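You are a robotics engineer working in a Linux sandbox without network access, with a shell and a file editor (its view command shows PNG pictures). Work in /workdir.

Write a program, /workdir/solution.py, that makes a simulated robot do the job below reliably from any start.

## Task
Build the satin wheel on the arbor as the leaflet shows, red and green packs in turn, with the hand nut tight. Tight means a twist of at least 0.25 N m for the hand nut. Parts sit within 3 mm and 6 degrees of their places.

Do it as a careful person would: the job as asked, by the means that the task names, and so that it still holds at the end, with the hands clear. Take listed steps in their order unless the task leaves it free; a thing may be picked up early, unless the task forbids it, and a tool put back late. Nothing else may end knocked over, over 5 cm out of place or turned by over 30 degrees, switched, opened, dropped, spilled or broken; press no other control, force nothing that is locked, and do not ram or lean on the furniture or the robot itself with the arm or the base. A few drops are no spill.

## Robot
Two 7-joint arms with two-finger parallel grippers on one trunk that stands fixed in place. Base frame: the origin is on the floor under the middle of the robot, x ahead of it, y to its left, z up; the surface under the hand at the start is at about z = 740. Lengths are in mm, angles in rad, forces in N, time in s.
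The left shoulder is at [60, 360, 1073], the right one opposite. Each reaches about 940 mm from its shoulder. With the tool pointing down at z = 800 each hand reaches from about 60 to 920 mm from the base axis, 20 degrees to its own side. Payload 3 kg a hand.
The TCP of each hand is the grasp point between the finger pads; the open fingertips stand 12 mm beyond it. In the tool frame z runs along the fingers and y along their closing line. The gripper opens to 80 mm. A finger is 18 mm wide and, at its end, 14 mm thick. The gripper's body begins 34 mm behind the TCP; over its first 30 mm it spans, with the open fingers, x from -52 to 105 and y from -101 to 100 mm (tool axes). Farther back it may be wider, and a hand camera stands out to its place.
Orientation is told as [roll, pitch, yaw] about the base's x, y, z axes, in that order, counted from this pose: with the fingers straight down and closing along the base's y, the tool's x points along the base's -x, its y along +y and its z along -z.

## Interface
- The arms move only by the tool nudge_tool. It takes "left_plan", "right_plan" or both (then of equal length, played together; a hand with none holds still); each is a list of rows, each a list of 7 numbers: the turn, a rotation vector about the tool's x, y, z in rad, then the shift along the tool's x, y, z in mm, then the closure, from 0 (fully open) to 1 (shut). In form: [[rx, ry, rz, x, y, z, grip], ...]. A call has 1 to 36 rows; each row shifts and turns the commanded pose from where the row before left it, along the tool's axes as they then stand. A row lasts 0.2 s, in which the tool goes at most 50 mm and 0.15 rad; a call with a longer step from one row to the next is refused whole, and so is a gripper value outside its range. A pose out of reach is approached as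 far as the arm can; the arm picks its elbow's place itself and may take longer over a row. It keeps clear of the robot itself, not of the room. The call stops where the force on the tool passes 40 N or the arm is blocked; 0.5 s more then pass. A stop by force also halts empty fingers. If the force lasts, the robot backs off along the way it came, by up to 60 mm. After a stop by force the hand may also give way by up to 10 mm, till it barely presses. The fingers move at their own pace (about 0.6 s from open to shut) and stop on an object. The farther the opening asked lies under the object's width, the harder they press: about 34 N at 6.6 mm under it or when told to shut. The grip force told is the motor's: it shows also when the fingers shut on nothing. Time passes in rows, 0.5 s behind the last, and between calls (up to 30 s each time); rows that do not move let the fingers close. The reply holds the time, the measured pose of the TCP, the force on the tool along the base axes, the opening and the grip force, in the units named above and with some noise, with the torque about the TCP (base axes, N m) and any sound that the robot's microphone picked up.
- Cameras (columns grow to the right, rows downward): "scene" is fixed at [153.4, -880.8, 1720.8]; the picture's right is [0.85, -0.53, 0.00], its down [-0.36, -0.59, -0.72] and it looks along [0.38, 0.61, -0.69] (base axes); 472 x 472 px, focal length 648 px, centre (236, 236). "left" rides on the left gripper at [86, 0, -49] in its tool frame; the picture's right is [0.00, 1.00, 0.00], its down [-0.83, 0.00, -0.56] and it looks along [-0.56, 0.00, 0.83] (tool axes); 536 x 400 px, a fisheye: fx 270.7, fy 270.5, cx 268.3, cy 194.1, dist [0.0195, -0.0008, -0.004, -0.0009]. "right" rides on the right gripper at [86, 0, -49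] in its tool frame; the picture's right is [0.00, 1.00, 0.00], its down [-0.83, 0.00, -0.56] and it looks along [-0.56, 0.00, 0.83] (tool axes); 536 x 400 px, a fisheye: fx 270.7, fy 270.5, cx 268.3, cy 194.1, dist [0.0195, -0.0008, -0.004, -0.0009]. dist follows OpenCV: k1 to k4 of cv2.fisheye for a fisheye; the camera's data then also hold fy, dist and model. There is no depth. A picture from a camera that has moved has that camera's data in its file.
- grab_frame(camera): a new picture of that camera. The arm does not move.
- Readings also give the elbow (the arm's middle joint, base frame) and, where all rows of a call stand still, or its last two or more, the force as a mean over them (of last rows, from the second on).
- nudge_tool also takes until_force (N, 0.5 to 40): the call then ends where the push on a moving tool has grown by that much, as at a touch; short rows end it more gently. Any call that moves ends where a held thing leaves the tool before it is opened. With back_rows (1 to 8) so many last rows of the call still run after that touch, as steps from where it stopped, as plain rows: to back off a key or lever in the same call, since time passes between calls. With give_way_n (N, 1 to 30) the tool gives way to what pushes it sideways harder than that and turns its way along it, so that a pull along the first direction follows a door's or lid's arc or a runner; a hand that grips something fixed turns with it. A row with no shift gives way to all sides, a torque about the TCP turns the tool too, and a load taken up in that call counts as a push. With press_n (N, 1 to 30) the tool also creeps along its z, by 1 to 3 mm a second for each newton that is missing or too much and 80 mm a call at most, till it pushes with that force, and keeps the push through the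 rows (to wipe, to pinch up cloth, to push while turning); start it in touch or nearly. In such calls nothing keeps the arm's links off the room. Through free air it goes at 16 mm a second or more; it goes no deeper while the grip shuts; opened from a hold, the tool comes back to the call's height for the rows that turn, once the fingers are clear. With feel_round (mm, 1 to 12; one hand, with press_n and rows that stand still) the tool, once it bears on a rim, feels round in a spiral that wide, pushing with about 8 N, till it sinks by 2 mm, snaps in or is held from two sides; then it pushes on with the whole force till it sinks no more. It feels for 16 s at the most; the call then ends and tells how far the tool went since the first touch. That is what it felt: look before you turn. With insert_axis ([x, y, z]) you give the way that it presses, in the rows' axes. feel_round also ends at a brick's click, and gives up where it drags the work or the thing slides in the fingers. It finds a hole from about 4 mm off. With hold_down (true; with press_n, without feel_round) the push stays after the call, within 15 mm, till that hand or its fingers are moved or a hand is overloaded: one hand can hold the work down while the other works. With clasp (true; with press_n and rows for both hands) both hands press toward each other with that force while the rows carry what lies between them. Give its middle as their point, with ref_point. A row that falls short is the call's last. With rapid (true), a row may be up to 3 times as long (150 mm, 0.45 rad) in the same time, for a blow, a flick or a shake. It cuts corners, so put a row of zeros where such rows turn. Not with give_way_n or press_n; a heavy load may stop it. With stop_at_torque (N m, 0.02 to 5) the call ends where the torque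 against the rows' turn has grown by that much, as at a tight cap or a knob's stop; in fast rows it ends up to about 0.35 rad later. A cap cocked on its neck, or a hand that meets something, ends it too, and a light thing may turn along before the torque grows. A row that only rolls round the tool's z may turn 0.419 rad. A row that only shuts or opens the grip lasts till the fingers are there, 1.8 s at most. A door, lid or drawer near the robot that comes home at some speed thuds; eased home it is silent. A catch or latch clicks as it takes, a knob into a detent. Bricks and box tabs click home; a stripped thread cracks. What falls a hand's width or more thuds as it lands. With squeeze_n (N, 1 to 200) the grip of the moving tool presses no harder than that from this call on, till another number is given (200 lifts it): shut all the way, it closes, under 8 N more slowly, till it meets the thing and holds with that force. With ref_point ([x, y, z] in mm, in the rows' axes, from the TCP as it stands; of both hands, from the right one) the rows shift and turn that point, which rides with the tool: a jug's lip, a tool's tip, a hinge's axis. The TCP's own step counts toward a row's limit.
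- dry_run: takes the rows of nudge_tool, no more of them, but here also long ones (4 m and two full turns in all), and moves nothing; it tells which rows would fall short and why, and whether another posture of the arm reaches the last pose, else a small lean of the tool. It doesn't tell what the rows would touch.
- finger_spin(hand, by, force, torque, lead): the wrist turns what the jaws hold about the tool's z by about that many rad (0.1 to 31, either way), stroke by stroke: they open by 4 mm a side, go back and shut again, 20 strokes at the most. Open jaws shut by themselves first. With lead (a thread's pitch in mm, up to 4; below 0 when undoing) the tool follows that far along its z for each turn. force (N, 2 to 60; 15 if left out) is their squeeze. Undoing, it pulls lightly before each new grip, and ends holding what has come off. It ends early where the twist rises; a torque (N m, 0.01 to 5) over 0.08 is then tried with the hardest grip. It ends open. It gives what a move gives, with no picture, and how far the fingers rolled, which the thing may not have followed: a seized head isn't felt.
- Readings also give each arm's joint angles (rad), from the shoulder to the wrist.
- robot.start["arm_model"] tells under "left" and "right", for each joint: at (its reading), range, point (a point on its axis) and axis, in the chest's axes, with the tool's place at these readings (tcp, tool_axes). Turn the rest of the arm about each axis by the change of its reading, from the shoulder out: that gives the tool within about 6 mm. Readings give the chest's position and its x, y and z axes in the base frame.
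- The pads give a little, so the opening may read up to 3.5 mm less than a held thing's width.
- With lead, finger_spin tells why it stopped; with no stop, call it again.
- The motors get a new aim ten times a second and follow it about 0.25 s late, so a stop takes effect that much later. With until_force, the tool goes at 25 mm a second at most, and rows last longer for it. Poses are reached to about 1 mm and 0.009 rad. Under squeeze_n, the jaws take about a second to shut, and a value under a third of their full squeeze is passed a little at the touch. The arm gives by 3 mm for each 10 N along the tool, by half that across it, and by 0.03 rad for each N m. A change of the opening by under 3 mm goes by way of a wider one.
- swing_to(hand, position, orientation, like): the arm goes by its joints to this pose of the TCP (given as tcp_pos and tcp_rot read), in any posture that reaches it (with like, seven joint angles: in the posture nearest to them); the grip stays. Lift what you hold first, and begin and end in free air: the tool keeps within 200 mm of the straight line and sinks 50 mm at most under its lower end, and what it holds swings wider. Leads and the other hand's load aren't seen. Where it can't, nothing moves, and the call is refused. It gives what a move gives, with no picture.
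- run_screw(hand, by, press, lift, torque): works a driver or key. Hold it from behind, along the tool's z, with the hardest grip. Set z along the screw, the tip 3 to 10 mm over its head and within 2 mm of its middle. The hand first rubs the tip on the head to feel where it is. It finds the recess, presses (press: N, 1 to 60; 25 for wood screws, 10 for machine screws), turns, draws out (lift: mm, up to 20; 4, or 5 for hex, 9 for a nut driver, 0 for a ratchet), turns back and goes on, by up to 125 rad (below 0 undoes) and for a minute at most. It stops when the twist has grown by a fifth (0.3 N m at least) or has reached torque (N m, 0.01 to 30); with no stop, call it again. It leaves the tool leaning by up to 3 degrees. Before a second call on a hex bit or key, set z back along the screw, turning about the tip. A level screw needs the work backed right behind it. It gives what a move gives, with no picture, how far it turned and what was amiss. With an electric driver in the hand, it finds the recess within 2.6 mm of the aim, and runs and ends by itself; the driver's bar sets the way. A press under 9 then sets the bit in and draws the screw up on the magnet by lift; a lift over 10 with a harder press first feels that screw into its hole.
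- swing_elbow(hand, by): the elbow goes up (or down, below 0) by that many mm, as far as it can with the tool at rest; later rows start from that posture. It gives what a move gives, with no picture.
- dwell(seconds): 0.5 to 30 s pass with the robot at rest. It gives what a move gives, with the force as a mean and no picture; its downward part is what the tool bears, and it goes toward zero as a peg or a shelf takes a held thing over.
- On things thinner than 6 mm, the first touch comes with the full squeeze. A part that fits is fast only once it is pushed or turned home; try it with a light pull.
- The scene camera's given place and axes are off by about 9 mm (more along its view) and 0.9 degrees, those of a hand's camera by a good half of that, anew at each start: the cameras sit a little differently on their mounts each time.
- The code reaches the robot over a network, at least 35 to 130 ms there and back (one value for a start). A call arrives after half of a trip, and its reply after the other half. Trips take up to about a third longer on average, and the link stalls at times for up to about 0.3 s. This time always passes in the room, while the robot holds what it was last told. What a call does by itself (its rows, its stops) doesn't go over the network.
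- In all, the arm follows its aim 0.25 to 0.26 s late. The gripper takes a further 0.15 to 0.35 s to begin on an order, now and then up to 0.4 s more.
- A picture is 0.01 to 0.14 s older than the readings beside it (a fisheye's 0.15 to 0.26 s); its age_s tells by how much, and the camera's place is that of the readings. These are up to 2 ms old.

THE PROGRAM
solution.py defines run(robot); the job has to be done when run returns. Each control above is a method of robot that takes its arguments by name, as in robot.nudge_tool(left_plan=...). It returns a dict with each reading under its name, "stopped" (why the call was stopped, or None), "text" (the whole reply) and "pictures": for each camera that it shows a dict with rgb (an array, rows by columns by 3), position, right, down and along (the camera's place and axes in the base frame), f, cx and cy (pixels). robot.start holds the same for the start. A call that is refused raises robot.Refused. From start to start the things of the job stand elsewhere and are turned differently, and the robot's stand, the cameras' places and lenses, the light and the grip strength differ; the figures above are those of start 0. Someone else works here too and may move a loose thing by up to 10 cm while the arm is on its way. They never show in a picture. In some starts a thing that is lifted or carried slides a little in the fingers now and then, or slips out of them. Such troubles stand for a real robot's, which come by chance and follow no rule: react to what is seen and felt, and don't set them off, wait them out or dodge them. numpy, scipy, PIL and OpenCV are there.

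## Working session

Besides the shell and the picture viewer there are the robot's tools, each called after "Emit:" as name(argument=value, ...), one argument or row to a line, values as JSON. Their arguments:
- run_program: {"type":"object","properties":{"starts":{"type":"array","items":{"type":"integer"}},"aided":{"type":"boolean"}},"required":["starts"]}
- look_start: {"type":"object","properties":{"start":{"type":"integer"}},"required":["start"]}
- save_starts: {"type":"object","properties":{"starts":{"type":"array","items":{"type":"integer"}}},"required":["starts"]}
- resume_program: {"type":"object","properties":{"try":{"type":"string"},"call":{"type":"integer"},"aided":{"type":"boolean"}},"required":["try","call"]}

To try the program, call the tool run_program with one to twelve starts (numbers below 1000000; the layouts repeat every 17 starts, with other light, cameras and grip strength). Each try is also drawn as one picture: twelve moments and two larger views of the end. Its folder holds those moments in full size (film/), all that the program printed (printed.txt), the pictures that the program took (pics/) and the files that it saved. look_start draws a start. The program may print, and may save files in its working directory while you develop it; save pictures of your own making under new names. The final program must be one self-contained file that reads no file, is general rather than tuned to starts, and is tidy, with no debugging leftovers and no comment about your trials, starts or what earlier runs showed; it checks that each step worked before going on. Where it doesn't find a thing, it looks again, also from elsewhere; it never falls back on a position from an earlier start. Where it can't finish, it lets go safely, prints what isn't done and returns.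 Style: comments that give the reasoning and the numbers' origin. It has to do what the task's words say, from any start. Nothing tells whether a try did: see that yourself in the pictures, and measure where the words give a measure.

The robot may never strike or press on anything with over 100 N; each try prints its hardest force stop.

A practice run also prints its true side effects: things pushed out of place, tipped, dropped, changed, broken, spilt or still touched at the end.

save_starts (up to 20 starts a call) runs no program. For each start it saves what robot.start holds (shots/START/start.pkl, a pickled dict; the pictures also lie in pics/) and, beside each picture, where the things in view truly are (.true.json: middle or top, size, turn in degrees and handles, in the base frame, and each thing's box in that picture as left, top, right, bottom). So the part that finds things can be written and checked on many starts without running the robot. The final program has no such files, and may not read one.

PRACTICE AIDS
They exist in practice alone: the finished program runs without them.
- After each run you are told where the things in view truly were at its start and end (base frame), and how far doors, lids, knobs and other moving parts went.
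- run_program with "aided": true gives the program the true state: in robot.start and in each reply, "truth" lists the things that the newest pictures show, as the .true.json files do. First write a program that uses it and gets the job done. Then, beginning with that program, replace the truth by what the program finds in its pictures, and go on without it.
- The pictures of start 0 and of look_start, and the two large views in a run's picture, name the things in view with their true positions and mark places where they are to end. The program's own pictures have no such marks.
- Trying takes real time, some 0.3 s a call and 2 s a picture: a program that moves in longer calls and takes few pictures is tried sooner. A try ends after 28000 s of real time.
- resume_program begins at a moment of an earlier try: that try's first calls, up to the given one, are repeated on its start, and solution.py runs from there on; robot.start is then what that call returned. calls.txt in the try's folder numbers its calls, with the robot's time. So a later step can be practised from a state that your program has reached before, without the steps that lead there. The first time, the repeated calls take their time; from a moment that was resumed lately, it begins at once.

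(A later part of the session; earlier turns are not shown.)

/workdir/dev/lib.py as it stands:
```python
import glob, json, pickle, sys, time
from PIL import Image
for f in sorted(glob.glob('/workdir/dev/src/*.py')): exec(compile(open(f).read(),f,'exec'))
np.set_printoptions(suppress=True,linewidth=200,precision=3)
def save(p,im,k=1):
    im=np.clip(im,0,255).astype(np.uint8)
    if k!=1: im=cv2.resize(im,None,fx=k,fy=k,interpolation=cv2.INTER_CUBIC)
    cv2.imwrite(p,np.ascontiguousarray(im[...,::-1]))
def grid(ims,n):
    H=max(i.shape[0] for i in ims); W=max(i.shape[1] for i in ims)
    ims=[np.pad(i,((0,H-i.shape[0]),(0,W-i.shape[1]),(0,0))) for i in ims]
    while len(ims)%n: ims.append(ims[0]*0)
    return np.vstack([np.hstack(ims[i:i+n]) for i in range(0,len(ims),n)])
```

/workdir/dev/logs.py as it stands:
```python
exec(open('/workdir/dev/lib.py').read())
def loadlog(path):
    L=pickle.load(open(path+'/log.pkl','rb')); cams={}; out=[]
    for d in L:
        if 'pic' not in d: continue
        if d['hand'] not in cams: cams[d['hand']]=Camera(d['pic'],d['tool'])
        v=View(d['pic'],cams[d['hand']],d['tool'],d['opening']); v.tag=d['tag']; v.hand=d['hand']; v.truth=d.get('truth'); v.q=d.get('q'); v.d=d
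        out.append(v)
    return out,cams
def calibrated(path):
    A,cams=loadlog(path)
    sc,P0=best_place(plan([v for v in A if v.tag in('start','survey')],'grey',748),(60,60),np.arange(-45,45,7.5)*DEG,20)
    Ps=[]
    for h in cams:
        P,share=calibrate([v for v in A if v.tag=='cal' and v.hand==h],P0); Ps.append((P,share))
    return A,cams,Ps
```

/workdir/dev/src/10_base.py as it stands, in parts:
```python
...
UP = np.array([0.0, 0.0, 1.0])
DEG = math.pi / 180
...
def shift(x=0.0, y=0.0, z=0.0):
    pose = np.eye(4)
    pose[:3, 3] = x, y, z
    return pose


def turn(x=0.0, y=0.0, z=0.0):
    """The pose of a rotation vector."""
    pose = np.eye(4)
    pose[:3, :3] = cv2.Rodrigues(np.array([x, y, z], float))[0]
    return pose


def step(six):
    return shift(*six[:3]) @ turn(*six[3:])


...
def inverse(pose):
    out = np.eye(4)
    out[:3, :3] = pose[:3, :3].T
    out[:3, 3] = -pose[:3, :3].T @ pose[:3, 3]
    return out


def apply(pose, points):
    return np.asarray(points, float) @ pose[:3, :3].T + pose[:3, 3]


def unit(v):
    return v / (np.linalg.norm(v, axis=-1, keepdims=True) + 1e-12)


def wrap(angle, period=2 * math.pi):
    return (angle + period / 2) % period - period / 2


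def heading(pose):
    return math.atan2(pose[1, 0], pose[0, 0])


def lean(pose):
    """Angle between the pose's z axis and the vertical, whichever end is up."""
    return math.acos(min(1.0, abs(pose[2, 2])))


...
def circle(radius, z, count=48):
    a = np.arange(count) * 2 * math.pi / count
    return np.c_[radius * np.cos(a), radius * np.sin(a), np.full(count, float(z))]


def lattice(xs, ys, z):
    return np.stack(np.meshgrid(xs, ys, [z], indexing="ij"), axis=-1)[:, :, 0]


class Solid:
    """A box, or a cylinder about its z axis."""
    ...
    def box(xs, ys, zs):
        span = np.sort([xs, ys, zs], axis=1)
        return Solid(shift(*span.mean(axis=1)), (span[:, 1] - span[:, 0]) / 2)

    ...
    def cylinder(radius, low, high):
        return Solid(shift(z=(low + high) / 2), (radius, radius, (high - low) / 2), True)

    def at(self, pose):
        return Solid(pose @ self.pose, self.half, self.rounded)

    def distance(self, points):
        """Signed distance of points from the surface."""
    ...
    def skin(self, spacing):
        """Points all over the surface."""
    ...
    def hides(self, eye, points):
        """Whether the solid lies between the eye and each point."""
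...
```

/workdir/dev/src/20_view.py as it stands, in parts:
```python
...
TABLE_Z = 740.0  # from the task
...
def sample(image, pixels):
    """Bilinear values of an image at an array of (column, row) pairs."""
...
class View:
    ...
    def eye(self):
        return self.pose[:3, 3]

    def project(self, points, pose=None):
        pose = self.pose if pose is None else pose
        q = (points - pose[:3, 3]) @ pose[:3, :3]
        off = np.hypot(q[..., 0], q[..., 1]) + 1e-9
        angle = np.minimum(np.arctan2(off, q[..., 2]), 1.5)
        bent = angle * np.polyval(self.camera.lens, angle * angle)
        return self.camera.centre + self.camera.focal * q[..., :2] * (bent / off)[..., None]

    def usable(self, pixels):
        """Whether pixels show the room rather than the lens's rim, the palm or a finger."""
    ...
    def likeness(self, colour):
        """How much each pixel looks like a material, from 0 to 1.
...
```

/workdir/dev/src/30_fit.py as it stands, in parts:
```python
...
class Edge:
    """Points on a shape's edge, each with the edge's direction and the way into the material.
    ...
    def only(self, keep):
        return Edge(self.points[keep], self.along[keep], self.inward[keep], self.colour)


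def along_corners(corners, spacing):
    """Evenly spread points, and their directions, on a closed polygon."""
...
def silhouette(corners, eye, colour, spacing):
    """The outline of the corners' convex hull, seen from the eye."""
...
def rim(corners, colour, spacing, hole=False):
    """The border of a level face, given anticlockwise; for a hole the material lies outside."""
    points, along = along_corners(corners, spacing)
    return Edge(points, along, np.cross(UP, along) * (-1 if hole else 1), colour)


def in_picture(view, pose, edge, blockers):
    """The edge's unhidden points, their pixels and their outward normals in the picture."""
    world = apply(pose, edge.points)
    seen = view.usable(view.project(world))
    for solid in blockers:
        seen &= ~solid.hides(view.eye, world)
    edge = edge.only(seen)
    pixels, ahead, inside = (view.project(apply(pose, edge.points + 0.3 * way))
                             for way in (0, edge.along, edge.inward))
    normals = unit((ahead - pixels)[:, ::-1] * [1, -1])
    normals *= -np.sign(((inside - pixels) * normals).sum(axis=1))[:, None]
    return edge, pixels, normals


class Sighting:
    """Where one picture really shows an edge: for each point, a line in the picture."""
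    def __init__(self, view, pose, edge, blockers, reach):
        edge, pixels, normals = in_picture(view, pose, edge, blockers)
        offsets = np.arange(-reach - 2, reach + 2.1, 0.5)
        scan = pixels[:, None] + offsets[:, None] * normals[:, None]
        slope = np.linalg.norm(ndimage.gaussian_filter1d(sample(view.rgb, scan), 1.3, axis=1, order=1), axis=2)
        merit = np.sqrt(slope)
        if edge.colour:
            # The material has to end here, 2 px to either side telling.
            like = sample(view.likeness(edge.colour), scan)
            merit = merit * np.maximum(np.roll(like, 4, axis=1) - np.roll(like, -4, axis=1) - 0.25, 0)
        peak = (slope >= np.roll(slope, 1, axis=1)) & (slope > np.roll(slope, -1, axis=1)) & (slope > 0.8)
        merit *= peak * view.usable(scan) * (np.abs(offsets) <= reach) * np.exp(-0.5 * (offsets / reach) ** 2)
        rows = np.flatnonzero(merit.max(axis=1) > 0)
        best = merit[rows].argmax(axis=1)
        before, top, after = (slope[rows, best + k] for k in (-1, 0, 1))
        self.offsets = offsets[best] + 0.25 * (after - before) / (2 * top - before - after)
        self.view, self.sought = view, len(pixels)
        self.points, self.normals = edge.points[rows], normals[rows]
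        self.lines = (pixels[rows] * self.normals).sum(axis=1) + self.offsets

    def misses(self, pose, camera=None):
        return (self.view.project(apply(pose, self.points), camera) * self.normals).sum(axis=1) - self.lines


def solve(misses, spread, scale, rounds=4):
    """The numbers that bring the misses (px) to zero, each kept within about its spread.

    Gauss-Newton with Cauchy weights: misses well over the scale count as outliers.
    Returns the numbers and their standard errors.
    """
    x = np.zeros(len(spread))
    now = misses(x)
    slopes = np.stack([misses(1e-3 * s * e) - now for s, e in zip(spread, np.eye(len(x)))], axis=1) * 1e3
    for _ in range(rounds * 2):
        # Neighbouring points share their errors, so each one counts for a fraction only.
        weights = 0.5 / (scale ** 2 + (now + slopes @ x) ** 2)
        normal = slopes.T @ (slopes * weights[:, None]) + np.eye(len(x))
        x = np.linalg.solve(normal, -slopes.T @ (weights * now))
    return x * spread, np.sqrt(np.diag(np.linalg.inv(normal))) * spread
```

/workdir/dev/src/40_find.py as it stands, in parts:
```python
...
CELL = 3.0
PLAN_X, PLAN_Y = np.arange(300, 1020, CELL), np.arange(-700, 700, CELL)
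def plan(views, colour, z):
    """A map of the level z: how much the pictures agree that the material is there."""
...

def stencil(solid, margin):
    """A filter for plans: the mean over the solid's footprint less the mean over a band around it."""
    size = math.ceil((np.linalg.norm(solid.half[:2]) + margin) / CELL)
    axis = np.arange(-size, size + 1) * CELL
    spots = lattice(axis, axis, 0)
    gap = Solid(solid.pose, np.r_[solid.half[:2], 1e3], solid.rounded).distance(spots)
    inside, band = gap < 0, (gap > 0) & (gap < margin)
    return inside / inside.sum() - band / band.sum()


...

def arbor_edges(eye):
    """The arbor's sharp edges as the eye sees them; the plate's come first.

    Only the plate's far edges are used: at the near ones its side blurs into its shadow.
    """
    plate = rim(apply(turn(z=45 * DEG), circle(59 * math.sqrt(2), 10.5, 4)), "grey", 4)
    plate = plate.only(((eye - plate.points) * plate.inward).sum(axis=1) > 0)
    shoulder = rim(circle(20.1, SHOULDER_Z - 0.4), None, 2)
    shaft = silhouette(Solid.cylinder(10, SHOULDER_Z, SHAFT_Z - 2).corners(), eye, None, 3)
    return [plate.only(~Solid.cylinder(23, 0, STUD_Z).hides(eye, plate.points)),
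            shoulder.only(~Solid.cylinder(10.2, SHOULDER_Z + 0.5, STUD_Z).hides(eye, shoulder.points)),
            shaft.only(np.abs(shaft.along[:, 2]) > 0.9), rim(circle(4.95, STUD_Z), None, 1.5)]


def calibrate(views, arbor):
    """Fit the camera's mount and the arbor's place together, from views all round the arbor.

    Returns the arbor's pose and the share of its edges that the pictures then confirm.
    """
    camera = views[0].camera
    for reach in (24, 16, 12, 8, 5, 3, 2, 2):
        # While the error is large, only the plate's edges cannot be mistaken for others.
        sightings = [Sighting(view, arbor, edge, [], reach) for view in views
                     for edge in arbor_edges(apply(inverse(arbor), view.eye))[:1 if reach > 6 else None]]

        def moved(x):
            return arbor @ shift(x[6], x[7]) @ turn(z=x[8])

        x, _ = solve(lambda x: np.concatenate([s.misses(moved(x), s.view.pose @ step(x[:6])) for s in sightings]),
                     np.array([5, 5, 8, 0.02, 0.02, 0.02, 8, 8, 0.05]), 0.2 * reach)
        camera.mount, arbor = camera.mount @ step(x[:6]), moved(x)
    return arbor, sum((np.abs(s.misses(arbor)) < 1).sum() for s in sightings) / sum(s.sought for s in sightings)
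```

View /workdir/viz/a.png

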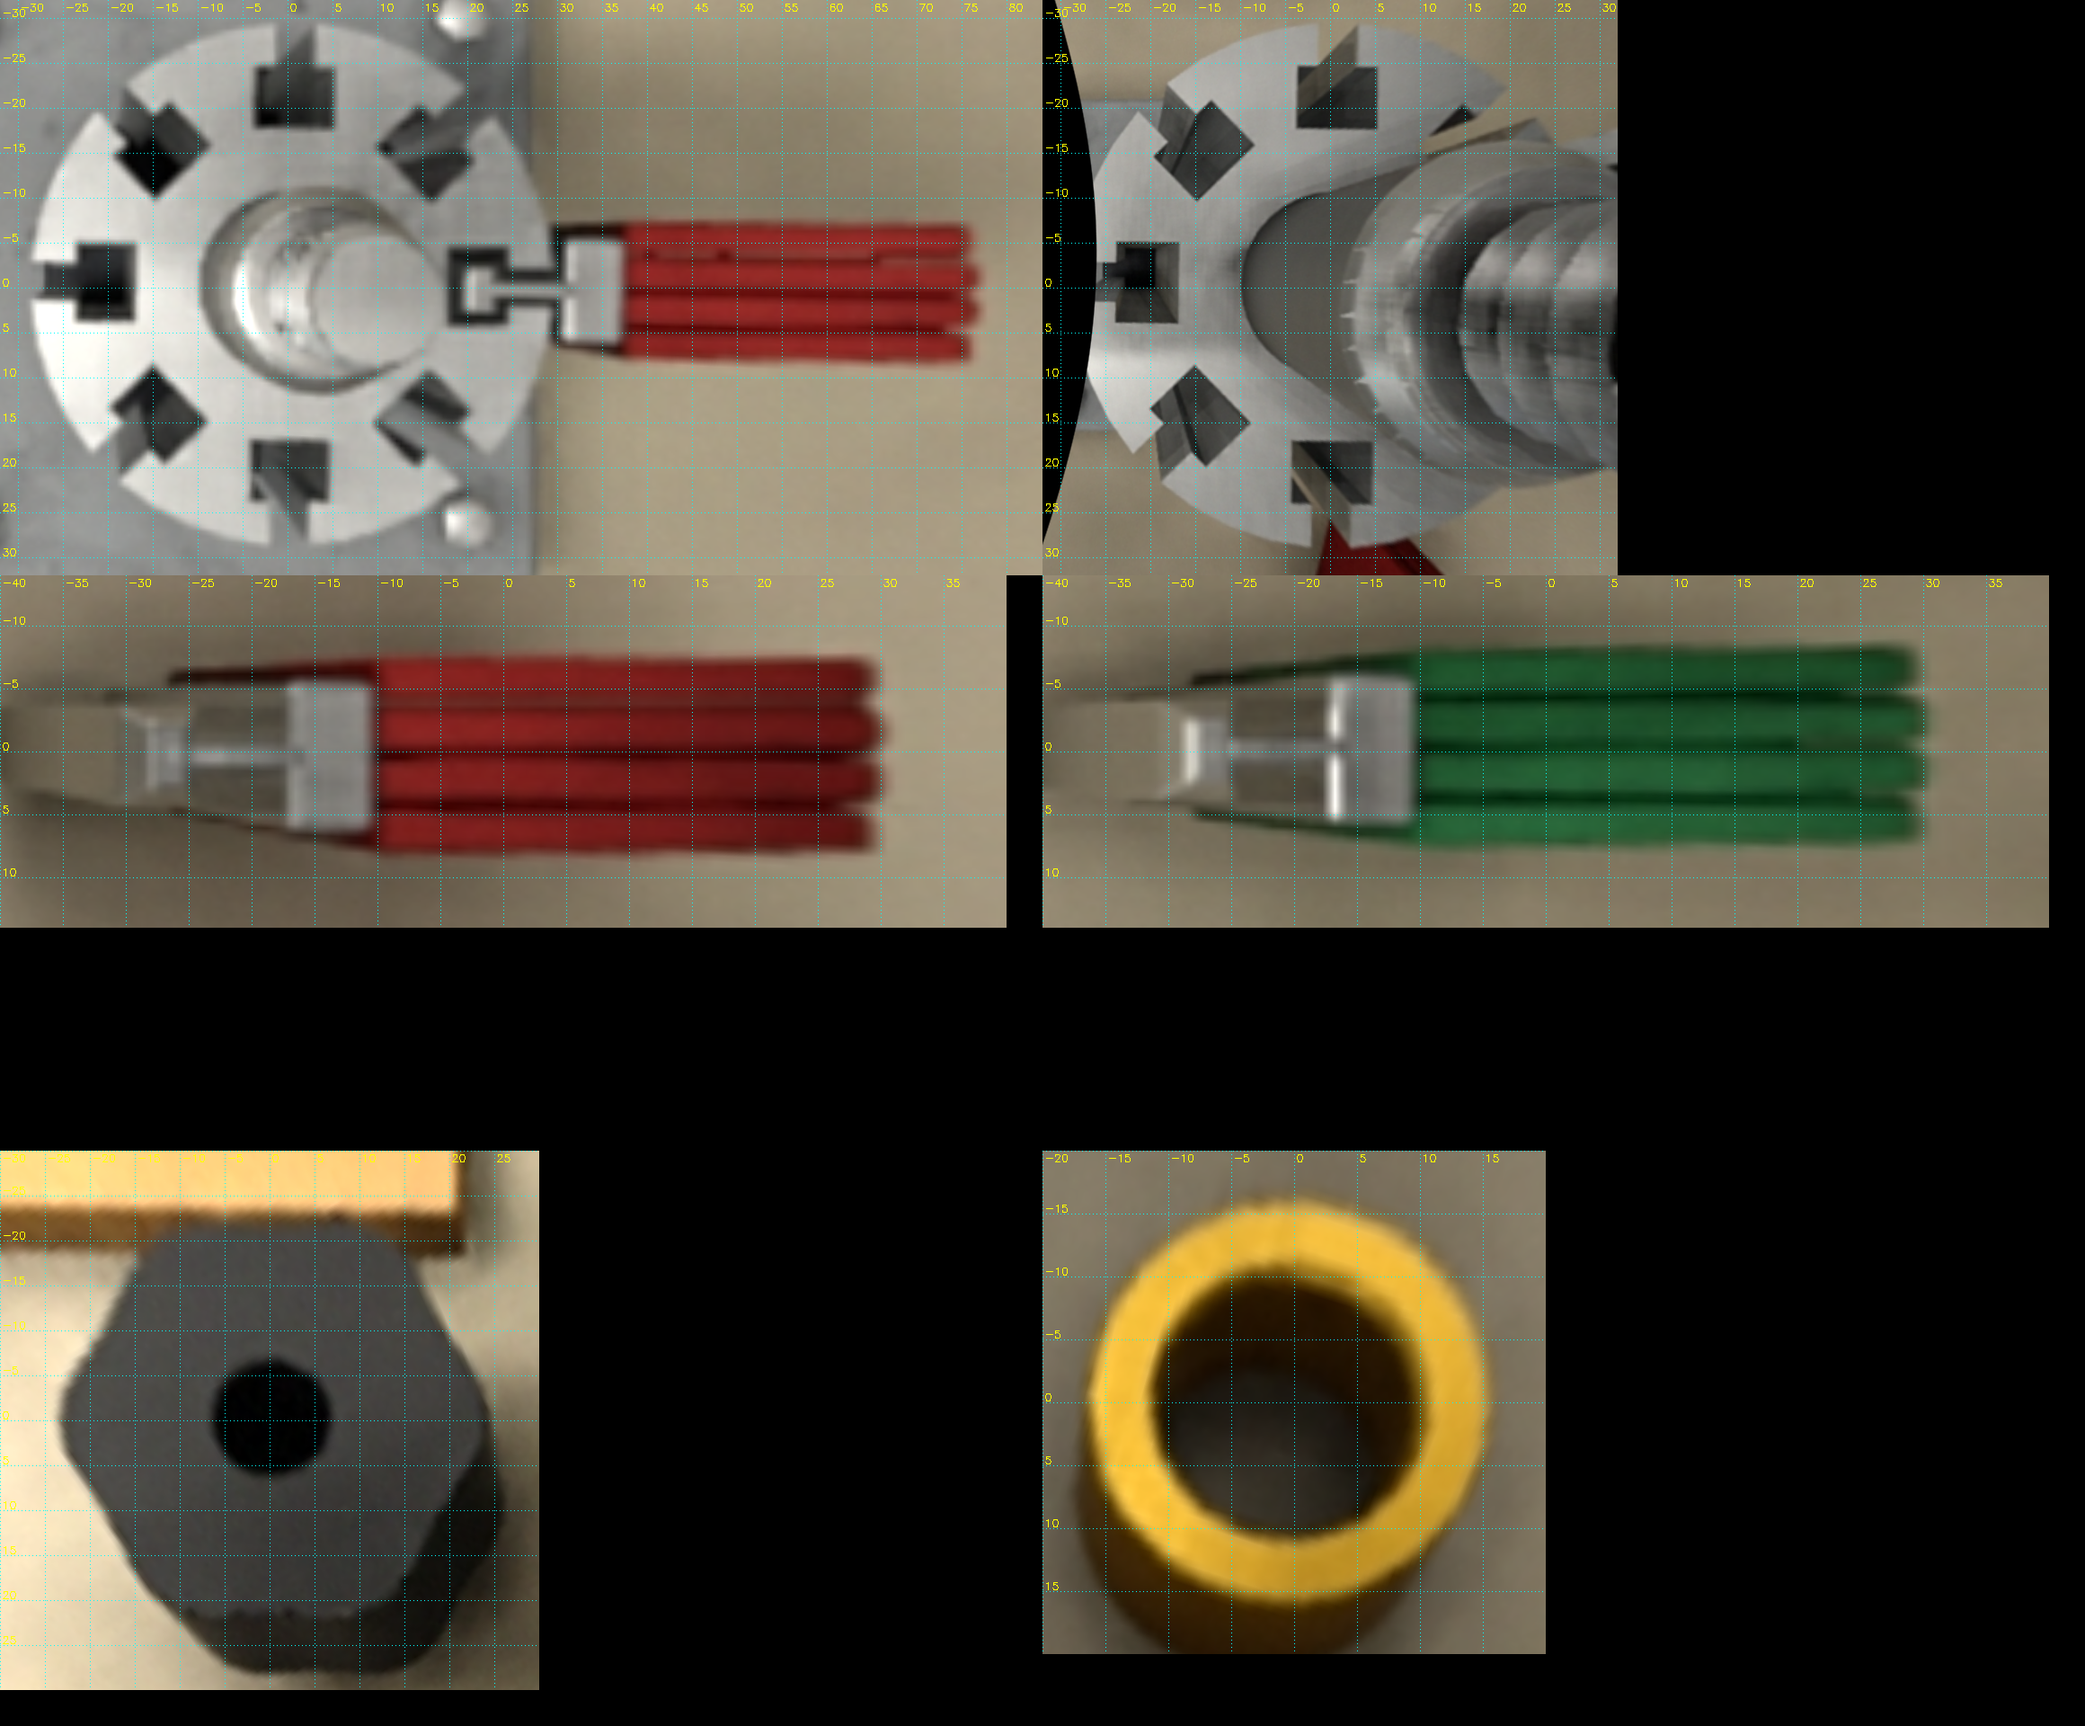

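View /workdir/viz/b.png

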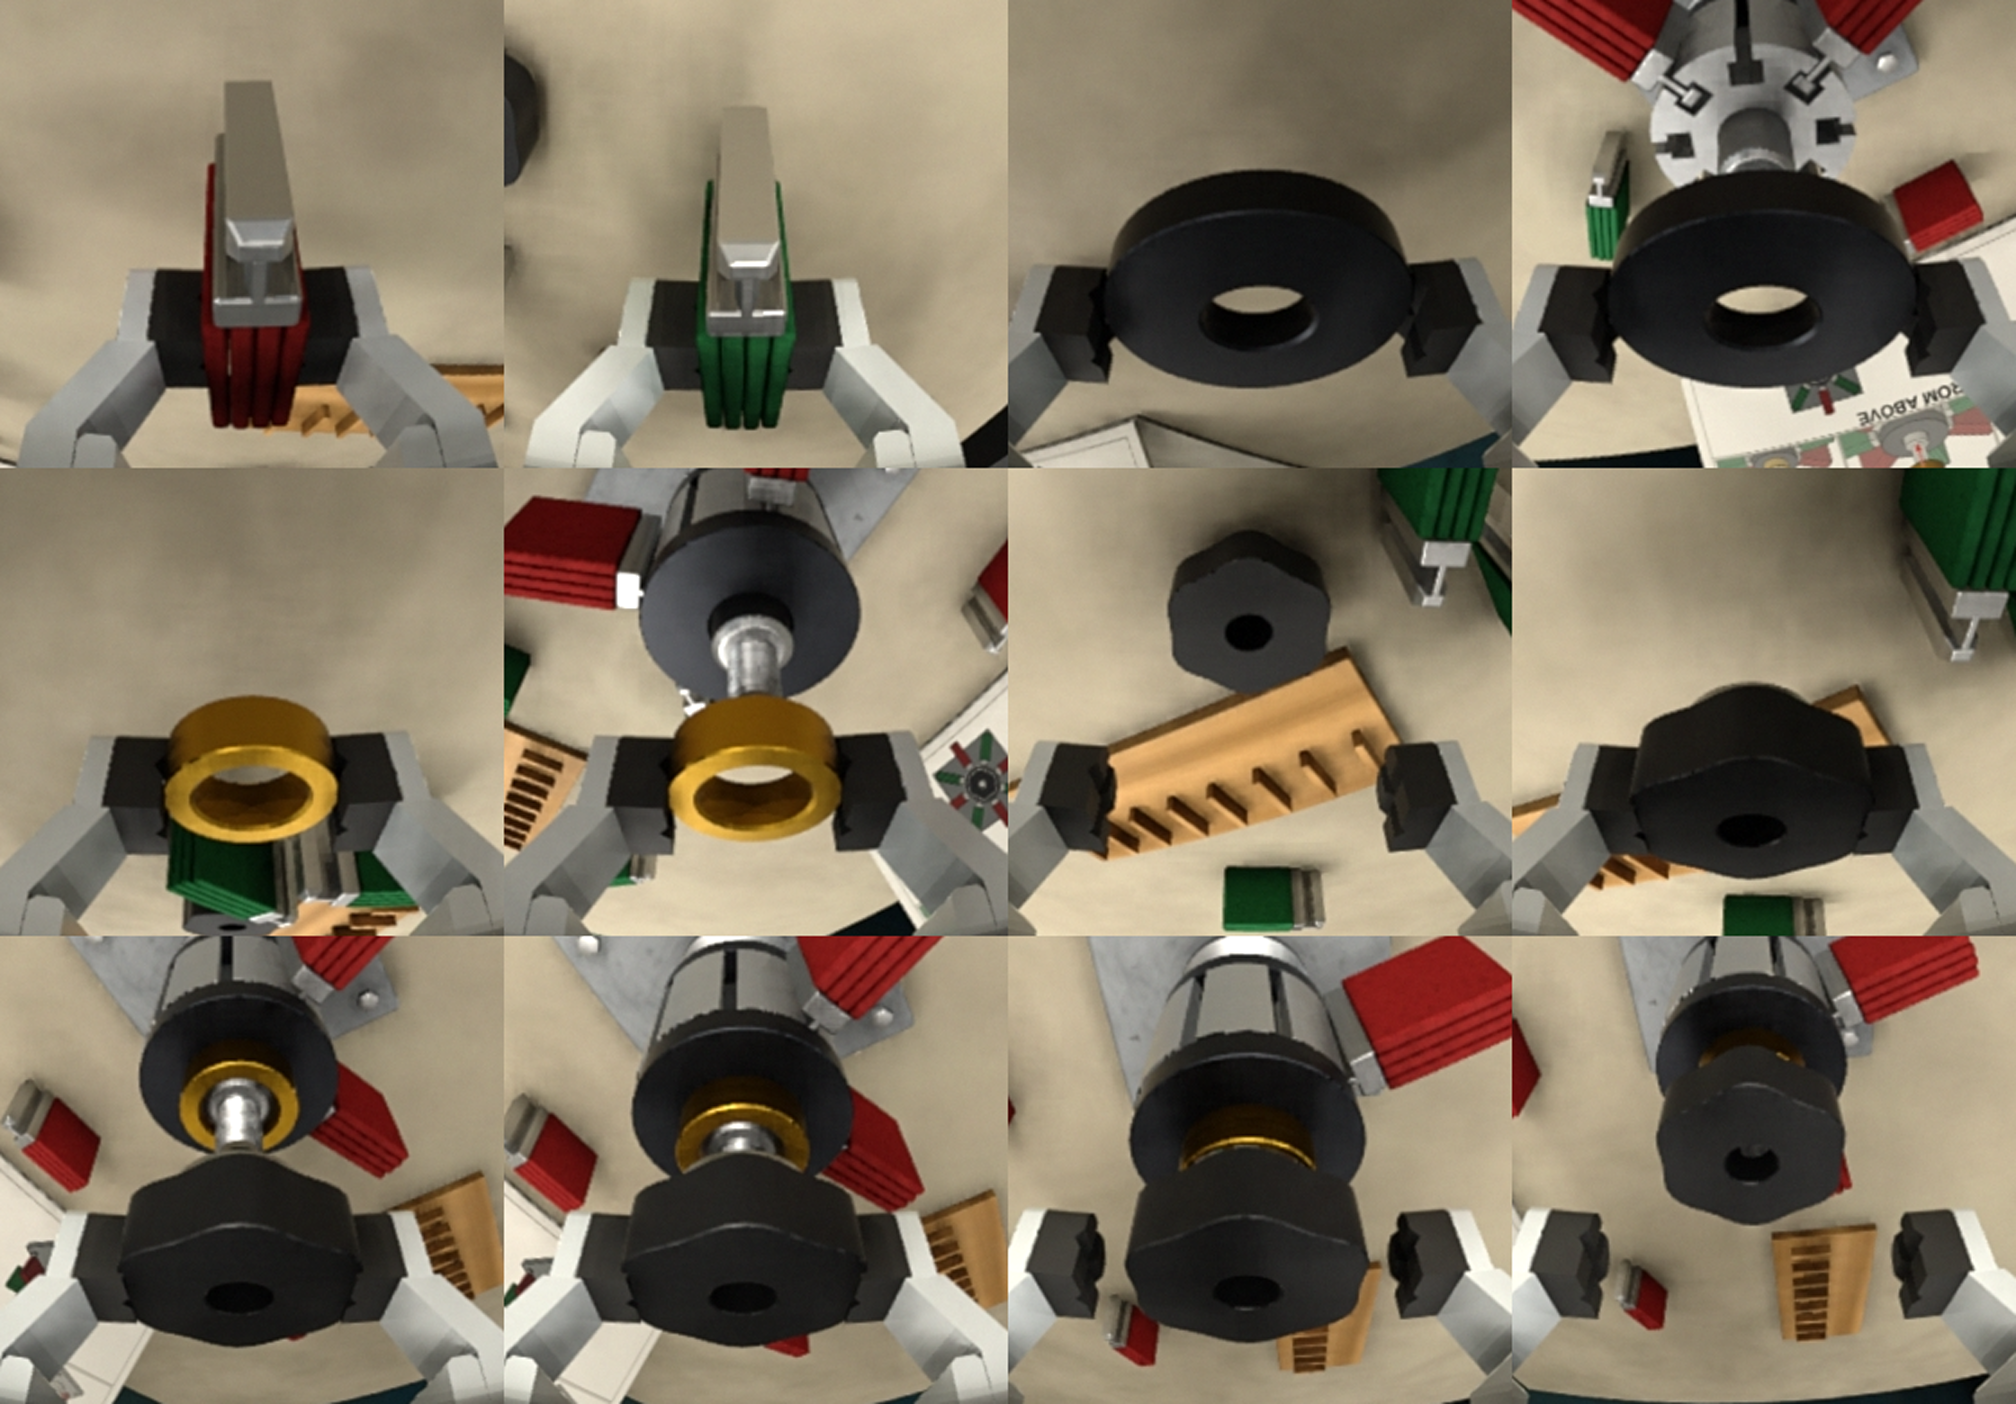

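```bash
cd /workdir && cat > dev/src/35_parts.py <<'EOF'
# ----------------------------------------------------------------------------
# The things of the job. Sizes were measured in close views; z = 0 is the underside.
# ----------------------------------------------------------------------------

SHOULDER_Z, SHAFT_Z, STUD_Z = 45.0, 115.0, 135.0
ARBOR = [Solid.box((-60, 60), (-60, 60), (0, 14)), Solid.cylinder(26, 0, 20), Solid.cylinder(20, 0, SHOULDER_Z),
         Solid.cylinder(10, 0, SHAFT_Z), Solid.cylinder(6, 0, STUD_Z)]
RACK_FLOOR, RACK = 8.0, Solid.box((-92, 92), (-40, 40), (0, 17))
# The leaflet, from the middle of its foot line: a card 420 x 300 that leans back by 28 degrees.
LEAFLET_LEAN = turn(y=28 * DEG)
LEAFLET = [Solid.box((0, 6), (-210, 210), (0, 301)).at(LEAFLET_LEAN), Solid.box((110, 195), (-210, 210), (0, 200))]


def yaws(count, period=2 * math.pi):
    return [turn(z=period * k / count) for k in range(count)]


class Ring:
    """A round part with a bore. period is the turn after which it looks the same (0: any turn)."""

    period = 0.0

    def __init__(self, name, colour, radius, height, bore, grip_z):
        self.name, self.colour, self.height, self.bore, self.grip_z = name, colour, height, bore, grip_z
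        self.width, self.solids = 2 * radius, [Solid.cylinder(radius, 0, height)]
        self.outline = self.solids[0].corners()  # of the part that has the colour

    def rests(self):
        """The ways it can lie, as poses over a spot on the table."""
        return [np.eye(4), shift(z=RACK_FLOOR)]

    def edges(self, eye):
        top = self.outline[self.outline[:, 2] == self.height]
        front = rim(top, None, 2.5)
        lower = rim(circle(self.bore, 0), None, 1.5, hole=True)
        through = lower.points + (eye - lower.points) * self.height / eye[2]
        return [silhouette(self.outline, eye, self.colour, 2),
                rim(circle(self.bore, self.height), None, 1.5, hole=True),
                front.only(((eye - front.points) * front.inward).sum(axis=1) < -20),
                lower.only(np.hypot(through[:, 0], through[:, 1]) < self.bore - 1)]


class Nut(Ring):
    """Six lobes, 48 mm over the tips and 42 over the flats, on a boss 10 mm high."""

    period = 60 * DEG

    def __init__(self):
        super().__init__("hand nut", "black", 24, 26, 6.5, 22)
        a = np.arange(72) * 5 * DEG
        lobes = (22.3 + 1.7 * np.cos(6 * a))[:, None] * np.c_[np.cos(a), np.sin(a)]
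        self.width, self.outline = 42, np.vstack([np.c_[lobes, np.full(72, z)] for z in (10, self.height)])

    def rests(self):
        return [rest @ yaw for rest in super().rests() for yaw in yaws(4, self.period)]


class Hub(Ring):
    """Its polished side mirrors the table, so only its top has a colour of its own."""

    period = 45 * DEG
    CHAMBER = 20.8  # from the axis to the middle of a slot's wide part

    def __init__(self):
        super().__init__("hub", "grey", 29, 40, 10.4, 37)
        self.outline = circle(29, self.height)
        slot = [(28.9, -2.3), (24.3, -2.3), (24.3, -4.5), (17.3, -4.5)]
        slot = np.c_[slot + [(x, -y) for x, y in slot[::-1]], np.full(8, self.height)]
        land = circle(29, self.height)[1:6]
        self.top = np.vstack([apply(yaw, np.vstack([slot, land])) for yaw in yaws(8)])

    def edges(self, eye):
        side = silhouette(self.solids[0].corners(), eye, None, 2.5)
        return [rim(self.top, None, 1.5), side.only(side.points[:, 2] < self.height - 1)]


class Pack:
    """Fleece sheets in a clamp with a T-shaped foot; x runs from the foot to the fleece's end."""

    period, height, width = 2 * math.pi, 39.0, 16.0
    FLEECE = Solid.box((-10.3, 29.7), (-7.8, 7.8), (0, 39))
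    CLAMP = Solid.box((-17, -10.3), (-5.9, 5.9), (0, 39))
    HEAD = Solid.box((-30, -24), (-4, 4), (0, 39))
    solids = [FLEECE, CLAMP, HEAD]
    # The sheets' edges are rounded, by about 1 mm.
    outline = np.vstack([Solid(FLEECE.pose, half).corners() for half in FLEECE.half - 0.9 * (1 - np.eye(3))])

    def __init__(self, colour):
        self.name, self.colour = colour + " pack", colour

    def rests(self):
        """Upright on the table or a rack, with one end up on a rack, or on its side.

        The fleece is a square slab, so these leave open at which of its edges the foot is.
        """
        ways = [shift(z=z) @ turn(*attitude) @ inverse(self.FLEECE.pose) for z, attitude in (
            (19.5, (0, 0, 0)), (19.5 + RACK_FLOOR, (0, 0, 0)), (27, (0, 0.3, 0)), (27, (0, -0.3, 0)),
            (8, (90 * DEG, 0, 0)))]
        return [yaw @ way for way in ways for yaw in yaws(12, math.pi)]

    def edges(self, eye):
        seam = np.array([(-10.4, -5.9, 0), (-10.4, 5.9, 0), (-10.4, 5.9, 39), (-10.4, -5.9, 39)])
        points, along = along_corners(seam, 1.5)
        inward = np.where(np.abs(along[:, 1:2]) > 0.5, [1, 0, 0], unit(points * [0, 1, 0]))
        edges = [silhouette(self.outline, eye, self.colour, 2), Edge(points, along, inward, self.colour)]
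        for k, solids in enumerate((self.solids[1:], self.solids)):
            for solid in solids:
                edges[k] = edges[k].only(~Solid(solid.pose, solid.half - 0.3).hides(eye, edges[k].points))
        return edges


FLANGE = Ring("flange", "black", 29, 10, 10.4, 13.5)
COLLAR = Ring("brass collar", "brass", 16, 12, 10.6, 13.5)
HUB, NUT, RED, GREEN = Hub(), Nut(), Pack("red"), Pack("green")


class Part:
    def __init__(self, kind, pose):
        self.kind, self.pose = kind, pose

    @property
    def middle(self):
        return apply(self.pose, UP * self.kind.height / 2)

    @property
    def solids(self):
        return placed(self.kind.solids, self.pose)

    @property
    def lowest(self):
        return min(solid.corners()[:, 2].min() for solid in self.solids)


def placed(solids, pose):
    return [solid.at(pose) for solid in solids]


EOF
python3 - <<'EOF'
p='/workdir/dev/src/40_find.py'; s=open(p).read()
a=s.index('def stencil('); b=s.index('def arbor_edges(')
s=s[:a]+'''def peaks(chart, blur, least):
    """Places in a plan where the material is densest, the best first."""
    smooth = cv2.GaussianBlur(chart, (0, 0), blur / CELL)
    i, j = np.nonzero((smooth == ndimage.maximum_filter(smooth, 7)) & (smooth > least))
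    return [np.array([PLAN_X[i[k]], PLAN_Y[j[k]], TABLE_Z]) for k in np.argsort(-smooth[i, j])]


def best_place(chart, inside, around, angles):
    """Score and pose at which a plan is fullest under one box and emptiest in a larger one round it."""
    axis = np.arange(-240, 241, CELL)
    found = []
    for angle in angles:
        spots = apply(turn(z=-angle), lattice(axis, axis, 1))
        core = inside.distance(spots) < 0
        band = (around.distance(spots) < 0) & ~core
        match = cv2.filter2D(chart, -1, core / core.sum() - band / band.sum())
        i, j = np.unravel_index(match.argmax(), match.shape)
        found.append((match[i, j], shift(PLAN_X[i], PLAN_Y[j], TABLE_Z) @ turn(z=angle)))
    return max(found, key=lambda item: item[0])


def find_arbor(views):
    score, pose = best_place(plan(views, "grey", TABLE_Z + 10), ARBOR[0], Solid.box((-80, 80), (-80, 80), (0, 2)),
                             np.arange(-45, 45, 7.5) * DEG)
    return pose if score > 0.5 else None


def find_leaflet(views):
    """It faces the robot, and its foot line parts paper from table."""
    score, pose = best_place(plan(views, "paper", TABLE_Z), Solid.box((0, 21), (-210, 210), (0, 2)),
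                             Solid.box((-21, 21), (-235, 235), (0, 2)), np.arange(-20, 21, 2) * DEG)
    return pose if score > 0.4 else None


def find_racks(views):
    chart, racks = plan(views, "wood", TABLE_Z + RACK_FLOOR), []
    while True:
        score, pose = best_place(chart, RACK, Solid.box((-104, 104), (-52, 52), (0, 2)), np.arange(0, 180, 3) * DEG)
        if score < 0.55:
            return racks
        racks.append(pose)
        chart[RACK.at(pose).distance(lattice(PLAN_X, PLAN_Y, TABLE_Z + 1)) < 10] = 0


'''+s[b:]
s+='''def refine(part, views, blockers, spread, reaches=(6, 4, 3, 2, 2), axes=None):
    """Move a part to where the pictures show its edges. Returns the share of them that fit.

    spread: how far it may be off in shift and turn, along the given axes (else the base's).
    """
    frame = shift(*part.middle)
    frame[:3, :3] = np.eye(3) if axes is None else axes[:3, :3]
    own, total = inverse(frame) @ part.pose, np.zeros(6)
    for reach in reaches:
        sightings = []
        for view in views:
            edges = part.kind.edges(apply(inverse(part.pose), view.eye))
            coloured = [edge for edge in edges if edge.colour]
            # Far from the fit, an edge of no particular colour is easily taken for another.
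            sightings += [Sighting(view, part.pose, edge, blockers, reach)
                          for edge in (coloured if coloured and reach > 3 else edges)]
        total = solve(lambda x: np.concatenate([s.misses(frame @ step(x) @ own) for s in sightings]),
                      np.array(spread) + 1e-4, max(0.5, 0.25 * reach), total)
        part.pose = frame @ step(total) @ own
    judged = [s for s in sightings if s.colour] or sightings
    return sum((np.abs(s.misses(part.pose)) < 1.2).sum() for s in judged) / max(20, sum(s.sought for s in judged))


class Patch:
    """The table round a spot as one picture shows it: above 0 where it has the colour, below where not."""

    STEP, SIZE, SLIDE = 1.5, 40, 12  # mm a cell; cells from the middle of a template, and beyond it

    def __init__(self, view, spot, colour, blockers):
        self.eye, self.spot = view.eye, spot
        axis = np.arange(-self.SIZE - self.SLIDE, self.SIZE + self.SLIDE + 1) * self.STEP
        spots = spot + lattice(axis, axis, 0)
        pixels = view.project(spots)
        # A fixture spoils a ray also from behind, by lending it its colour.
        ground = self.eye + (spots.reshape(-1, 3) - self.eye) * (self.eye[2] - TABLE_Z) / (self.eye[2] - spot[2])
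        self.free = (view.usable(pixels) & ~hidden(self.eye, ground, blockers).reshape(pixels.shape[:2]))
        self.evidence = ((2 * sample(view.likeness(colour), pixels) - 1) * self.free).astype(np.float32)

    def template(self, *outlines):
        """The first outline's silhouette, without those of the others."""
        image = np.zeros((2 * self.SIZE + 1,) * 2, np.float32)
        for k, corners in enumerate(outlines):
            flat = self.eye + (corners - self.eye) * (self.spot[2] - self.eye[2]) / (corners[:, 2:] - self.eye[2])
            cells = ((flat - self.spot)[:, 1::-1] / self.STEP + self.SIZE) * 16
            cv2.fillConvexPoly(image, cv2.convexHull(cells.round().astype(np.int32)), int(k == 0), shift=4)
        return image


def best_views(views, spot, count=4):
    """The nearest of the views that look down steeply on the spot."""
    good = [view for view in views if unit(view.eye - spot)[2] > 0.65 and view.usable(view.project(spot))]
    return sorted(good, key=lambda view: np.linalg.norm(view.eye - spot) / unit(view.eye - spot)[2])[:count]


def match(kinds, views, spot, blockers):
    """The part, of one of the kinds, whose silhouettes explain most of the colour near a spot."""
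    patches = [Patch(view, spot + UP * kinds[0].outline[:, 2].mean(), kinds[0].colour, blockers) for view in views]
    best, part = 0.0, None
    for kind in kinds:
        for rest in kind.rests():
            pose = shift(*spot) @ rest
            outlines = [kind.outline] + ([circle(kind.bore, kind.height, 12)] if isinstance(kind, Ring) else [])
            outlines = [apply(pose, corners) for corners in outlines]
            response = sum(cv2.matchTemplate(p.evidence, p.template(*outlines), cv2.TM_CCORR) for p in patches)
            if response.max() > best:
                cell = np.array(np.unravel_index(response.argmax(), response.shape))
                best, part = response.max(), Part(kind, shift(*(cell - Patch.SLIDE) * Patch.STEP) @ pose)
    return part


def turn_hub(hub, views, blockers):
    """Set the hub's turn: its slots are darker than the lands between them."""
    ring = apply(hub.pose, circle(Hub.CHAMBER, HUB.height, 96))
    wave, total = np.exp(2j * math.pi * 8 * np.arange(96) / 96), 0
    for view in views:
        pixels = view.project(ring)
        seen = view.usable(pixels) & ~hidden(view.eye, ring, blockers)
        if seen.any():
            level = np.log(sample(view.rgb, pixels[seen]).sum(axis=1) + 10)
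            total += (level.mean() - level) @ wave[seen]
    hub.pose = hub.pose @ turn(z=np.angle(total) / 8)


def bare_foot(pack, views):
    """How much the top of a pack's clamp looks like metal."""
    faces = pack.pose[2, :3]
    half = np.where(np.abs(faces) == np.abs(faces).max(), 0, Pack.CLAMP.half - 1.5)
    top = Pack.CLAMP.middle + np.sign(faces) * (half == 0) * Pack.CLAMP.half
    points = apply(pack.pose, Solid(shift(*top), half).skin(3))
    return np.mean([sample(view.likeness("grey"), view.project(points)).mean() for view in views])


def turn_pack(pack, views):
    """Put the foot at that edge of the fleece where metal shows, and the pack's z up if it stands."""
    ways = [Part(pack.kind, pack.pose @ Pack.FLEECE.pose @ turn(y=k * math.pi / 2) @ inverse(Pack.FLEECE.pose))
            for k in range(4)]
    pack.pose = max(ways, key=lambda way: bare_foot(way, views) - (way.lowest < TABLE_Z - 8)).pose
    if pack.pose[2, 2] < 0:
        pack.pose = pack.pose @ shift(z=Pack.height) @ turn(x=math.pi)


ANYHOW, ON_ITS_FLOOR = (6, 6, 5, 0.15, 0.15, 0.15), (6, 6, 0, 0, 0, 0.15)  # spreads for refine


def identify(kinds, views, spot, blockers):
    """The part at a spot and how well it fits, or None."""
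    views = best_views(views, spot + 20 * UP)
    part = match(kinds, views, spot, blockers) if views else None
    if part is None:
        return None
    if part.kind is HUB:
        turn_hub(part, views, blockers)
    if isinstance(part.kind, Pack):
        refine(part, views, blockers, ANYHOW, (6, 4, 3))
        turn_pack(part, views)
    share = refine(part, views, blockers, ANYHOW)
    if lean(part.pose) < 5 * DEG:
        # Level, it stands on the table or a rack; knowing that sharpens the rest.
        floor = min((TABLE_Z, TABLE_Z + RACK_FLOOR), key=lambda z: abs(z - part.pose[2, 3]))
        if abs(floor - part.pose[2, 3]) < 4:
            part.pose = shift(*part.middle[:2], floor) @ turn(z=heading(part.pose))
            share = refine(part, views, blockers, ON_ITS_FLOOR, (3, 2, 2))
    return share, part


def find_parts(views, fixtures):
    """All loose parts that the views show."""
    parts = []
    for kinds, blur, least in (((RED,), 5, 0.3), ((GREEN,), 5, 0.3), ((COLLAR,), 8, 0.25),
                               ((FLANGE, NUT), 13, 0.35), ((HUB,), 13, 0.35)):
        for spot in peaks(plan(views, kinds[0].colour, TABLE_Z + kinds[0].outline[:, 2].mean()), blur, least):
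            solids = [solid for part in parts for solid in part.solids]
            if abs(spot[1]) < 600 and all(solid.distance(spot + 20 * UP) > 3 for solid in solids + fixtures):
                found = identify(kinds, views, spot, fixtures)
                DEBUG.append((spot, found))
                if found and found[0] > 0.5 and all(solid.distance(found[1].middle) > 0 for solid in solids):
                    parts.append(found[1])
    return parts


DEBUG = []


'''
s=s.replace('''        x, _ = solve(lambda''','''        x = solve(lambda''')
open(p,'w').write(s)
p='/workdir/dev/src/30_fit.py'; s=open(p).read()
a=s.index('def solve(')
s=s[:a]+'''def solve(misses, spread, scale, start=None):
    """The numbers that bring the misses (px) to zero, each kept within about its spread.

    One Gauss-Newton step with Cauchy weights: misses well over the scale count as outliers.
    """
    start = np.zeros(len(spread)) if start is None else start
    now, x = misses(start), start / spread
    slopes = np.stack([misses(start + 1e-3 * nudge) - now for nudge in np.diag(spread)], axis=1) * 1e3
    at_zero = now - slopes @ x
    for _ in range(8):
        # Neighbouring points share their errors, so each one counts for a fraction only.
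        weights = 0.5 / (scale ** 2 + (at_zero + slopes @ x) ** 2)
        x = np.linalg.solve(slopes.T @ (slopes * weights[:, None]) + np.eye(len(x)), -slopes.T @ (weights * at_zero))
    return x * spread


'''
s=s.replace('''    seen = view.usable(view.project(world))
    for solid in blockers:
        seen &= ~solid.hides(view.eye, world)
    edge = edge.only(seen)
''','''    edge = edge.only(view.usable(view.project(world)) & ~hidden(view.eye, world, blockers))
''')
s=s.replace("self.view, self.sought = view, len(pixels)","self.view, self.colour, self.sought = view, edge.colour, len(pixels)")
open(p,'w').write(s)
p='/workdir/dev/src/10_base.py'; s=open(p).read()
s=s.rstrip('\n')+'''


def hidden(eye, points, solids):
    """Whether any of the solids lies between the eye and each point."""
    out = np.zeros(len(points), bool)
    if len(points):
        low, high = np.minimum(points.min(axis=0), eye), np.maximum(points.max(axis=0), eye)
        for solid in solids:
            if (solid.middle + solid.extent > low).all() and (solid.middle - solid.extent < high).all():
                out |= solid.hides(eye, points)
    return out


'''
open(p,'w').write(s)
p='/workdir/dev/logs.py'; s=open(p).read()
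s=s.replace("sc,P0=best_place(plan([v for v in A if v.tag in('start','survey')],'grey',748),(60,60),np.arange(-45,45,7.5)*DEG,20)","P0=find_arbor([v for v in A if v.tag in('start','survey')])")
s+='''
NAMES={'wheel flange':FLANGE,'slotted hub':HUB,'red fleece pack':RED,'green fleece pack':GREEN,'brass collar':COLLAR,'hand nut':NUT}
def truths(V):
    T={}
    for v in V:
        for t in v.truth or []: T[(t['name'],tuple(t['centre']))]=t
    return list(T.values())
def compare(parts,T):
    out=[]; used=set()
    for t in T:
        if t['name'] not in NAMES: continue
        k=NAMES[t['name']]; c=[p for p in parts if p.kind is k]
        p=min(c,key=lambda p:np.linalg.norm(p.middle-t['centre'])) if c else None
        if p is None or np.linalg.norm(p.middle-t['centre'])>25: out.append(('MISSING',t['name'],t['centre'])); continue
        used.add(id(p)); e=p.middle-t['centre']; dy=wrap(heading(p.pose)-t['yaw']*DEG,k.period)/DEG if k.period else 0; dt=lean(p.pose)/DEG-t['tilt']
        if abs(e).max()>1.6 or abs(dy)>3 or abs(dt)>3: out.append((k.name,t['centre'],e.round(1),round(dy,1),round(dt,1)))
    return out+[('EXTRA',p.kind.name,p.middle.round()) for p in parts if id(p) not in used]
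def overlay(v,parts,k=2):
    im=cv2.resize(np.clip(v.rgb*1.25,0,255).astype(np.uint8),None,fx=k,fy=k,interpolation=cv2.INTER_CUBIC)
    for p in parts:
        for e in p.kind.edges(apply(inverse(p.pose),v.eye)):
            for q in v.project(apply(p.pose,e.points)): cv2.circle(im,tuple(int(x) for x in ((q+0.5)*k-0.5).round()),0 if k<3 else 1,(255,0,255) if e.colour else (0,255,255),-1)
    return im
'''
open(p,'w').write(s)
EOF
cat > dev/t11.py <<'EOF'
exec(open('dev/logs.py').read())
for run in sys.argv[1:]:
    t0=time.time(); A,cams,Ps=calibrated('runs/'+run); V=[v for v in A if v.tag in('start','survey','cal')]; T=truths(V)
    t1=time.time(); L=find_leaflet(V); R=find_racks(V); t2=time.time()
    tl=[t for t in T if t['name']=='leaflet'][0]
    print(run,[round(s,2) for _,s in Ps],'leaflet',L is not None and (apply(L,[96.5,0,133])-tl['centre']).round(1),L is not None and round(heading(L)/DEG-90-tl['yaw'],1),'racks',[(min(((r[:2,3]-t['centre'][:2],round(wrap(heading(r)/DEG-t['yaw'],180),1)) for t in T if 'rack' in t['name']),key=lambda x:abs(x[0]).sum())) for r in R])
    DEBUG.clear(); parts=find_parts(V,placed(ARBOR,Ps[0][0])+placed(LEAFLET,L)); t3=time.time()
    print('  ',compare(parts,T),'times',np.round([t1-t0,t2-t1,t3-t2],1))
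    print('  ',' '.join(f"{f[1].kind.name[:3]}{'' if f[1] in parts else '*'}:{f[0]:.2f}" if f else '-' for s,f in DEBUG))
EOF
python3 dev/t11.py 006_start1 007_start0 007_start3
```

```text
Traceback (most recent call last):
  File "/workdir/dev/t11.py", line 1, in <module>
    exec(open('dev/logs.py').read())
    ~~~~^^^^^^^^^^^^^^^^^^^^^^^^^^^^
  File "<string>", line 1, in <module>
  File "<string>", line 3, in <module>
  File "/workdir/dev/src/35_parts.py", line 77, in <module>
    class Pack:
  File "/workdir/dev/src/35_parts.py", line 86, in Pack
    outline = np.vstack([Solid(FLEECE.pose, half).corners() for half in FLEECE.half - 0.9 * (1 - np.eye(3))])
                               ^^^^^^
NameError: name 'FLEECE' is not defined
```

```bash
cd /workdir && python3 - <<'EOF'
p='/workdir/dev/src/35_parts.py'; s=open(p).read()
s=s.replace('''    # The sheets' edges are rounded, by about 1 mm.
    outline = np.vstack([Solid(FLEECE.pose, half).corners() for half in FLEECE.half - 0.9 * (1 - np.eye(3))])
''','')
s=s.replace('''        self.name, self.colour = colour + " pack", colour
''','''        self.name, self.colour = colour + " pack", colour
        # The sheets' edges are rounded, by about 1 mm.
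        self.outline = np.vstack([Solid(self.FLEECE.pose, half).corners()
                                  for half in self.FLEECE.half - 0.9 * (1 - np.eye(3))])
''')
open(p,'w').write(s)
EOF
python3 dev/t11.py 006_start1 007_start0 007_start3 | sed 's/np.float64//g; s/array//g'
```

```text
006_start1 [(0.95), (0.94)] leaflet [ 4.4 -2.6  0. ] 1.0 racks [(([-2., -1.]), 1.0), (([-3.,  3.]), 0.0)]
   [('EXTRA', 'hand nut', ([ 332., -363.,  761.])), ('EXTRA', 'hub', ([324., 333., 767.])), ('EXTRA', 'hub', ([323., -91., 767.])), ('EXTRA', 'hub', ([324., 209., 769.])), ('EXTRA', 'hub', ([323.,  80., 760.])), ('EXTRA', 'hub', ([ 325., -226.,  768.]))] times [1.1 3.1 6.3]
   red:0.89 red:0.97 red:0.87 red:0.89 red*:0.00 red*:0.00 gre:0.82 gre:0.90 gre:0.64 gre:0.64 - bra:0.97 han*:0.41 han*:0.43 han*:0.41 han:0.92 fla:0.98 fla:1.00 han*:0.24 han:0.54 fla*:0.00 - - hub:0.58 hub:0.67 hub:0.94 hub:0.70 hub*:0.37 hub:0.54 - hub:0.58 - hub*:0.40 hub*:0.27 hub*:0.29
007_start0 [(0.96), (0.95)] leaflet [2.5 1.  0. ] 0.0 racks [(([-2.,  0.]), 0.0), (([-2.,  2.]), 0.0)]
   [('flange', [788.0, 371.0, 745.0], ([-2.3,  0.6, -0. ]), 0, 0.0)] times [1.  3.  5.5]
   red:0.89 red:0.91 red:0.82 red:0.99 red*:0.00 gre:0.93 gre:0.89 gre:0.95 gre:0.78 bra:0.97 fla:0.92 han:0.85 fla:1.00 fla*:0.00 han*:0.00 hub:0.94 hub*:0.47 hub*:0.48 hub*:0.00 - - hub*:0.23 hub*:0.36 -
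007_start3 [(0.95), (0.94)] leaflet [ 4.3 -2.3  0. ] 1.0 racks [(([-2., -1.]), 0.0), (([-2.,  4.]), 0.0)]
   [('green pack', [634.0, -516.0, 760.0], ([ 2.6,  0.5, -0.5]), 1.0, 0.0), ('EXTRA', 'red pack', ([895., 109., 770.])), ('EXTRA', 'hub', ([905., -86., 757.])), ('EXTRA', 'hub', ([876.,  83., 759.]))] times [0.8 2.8 4.8]
   red:0.81 red:0.97 red:0.67 red:0.90 red:0.65 gre:0.76 gre:0.91 gre:0.73 gre:0.82 bra:0.84 fla:0.98 fla:0.96 fla*:0.00 han:0.86 han*:0.00 hub:0.93 - hub:0.57 hub:0.50 - hub*:0.38 hub*:0.00 - hub*:0.00 hub*:0.37 hub*:0.00 - -
```

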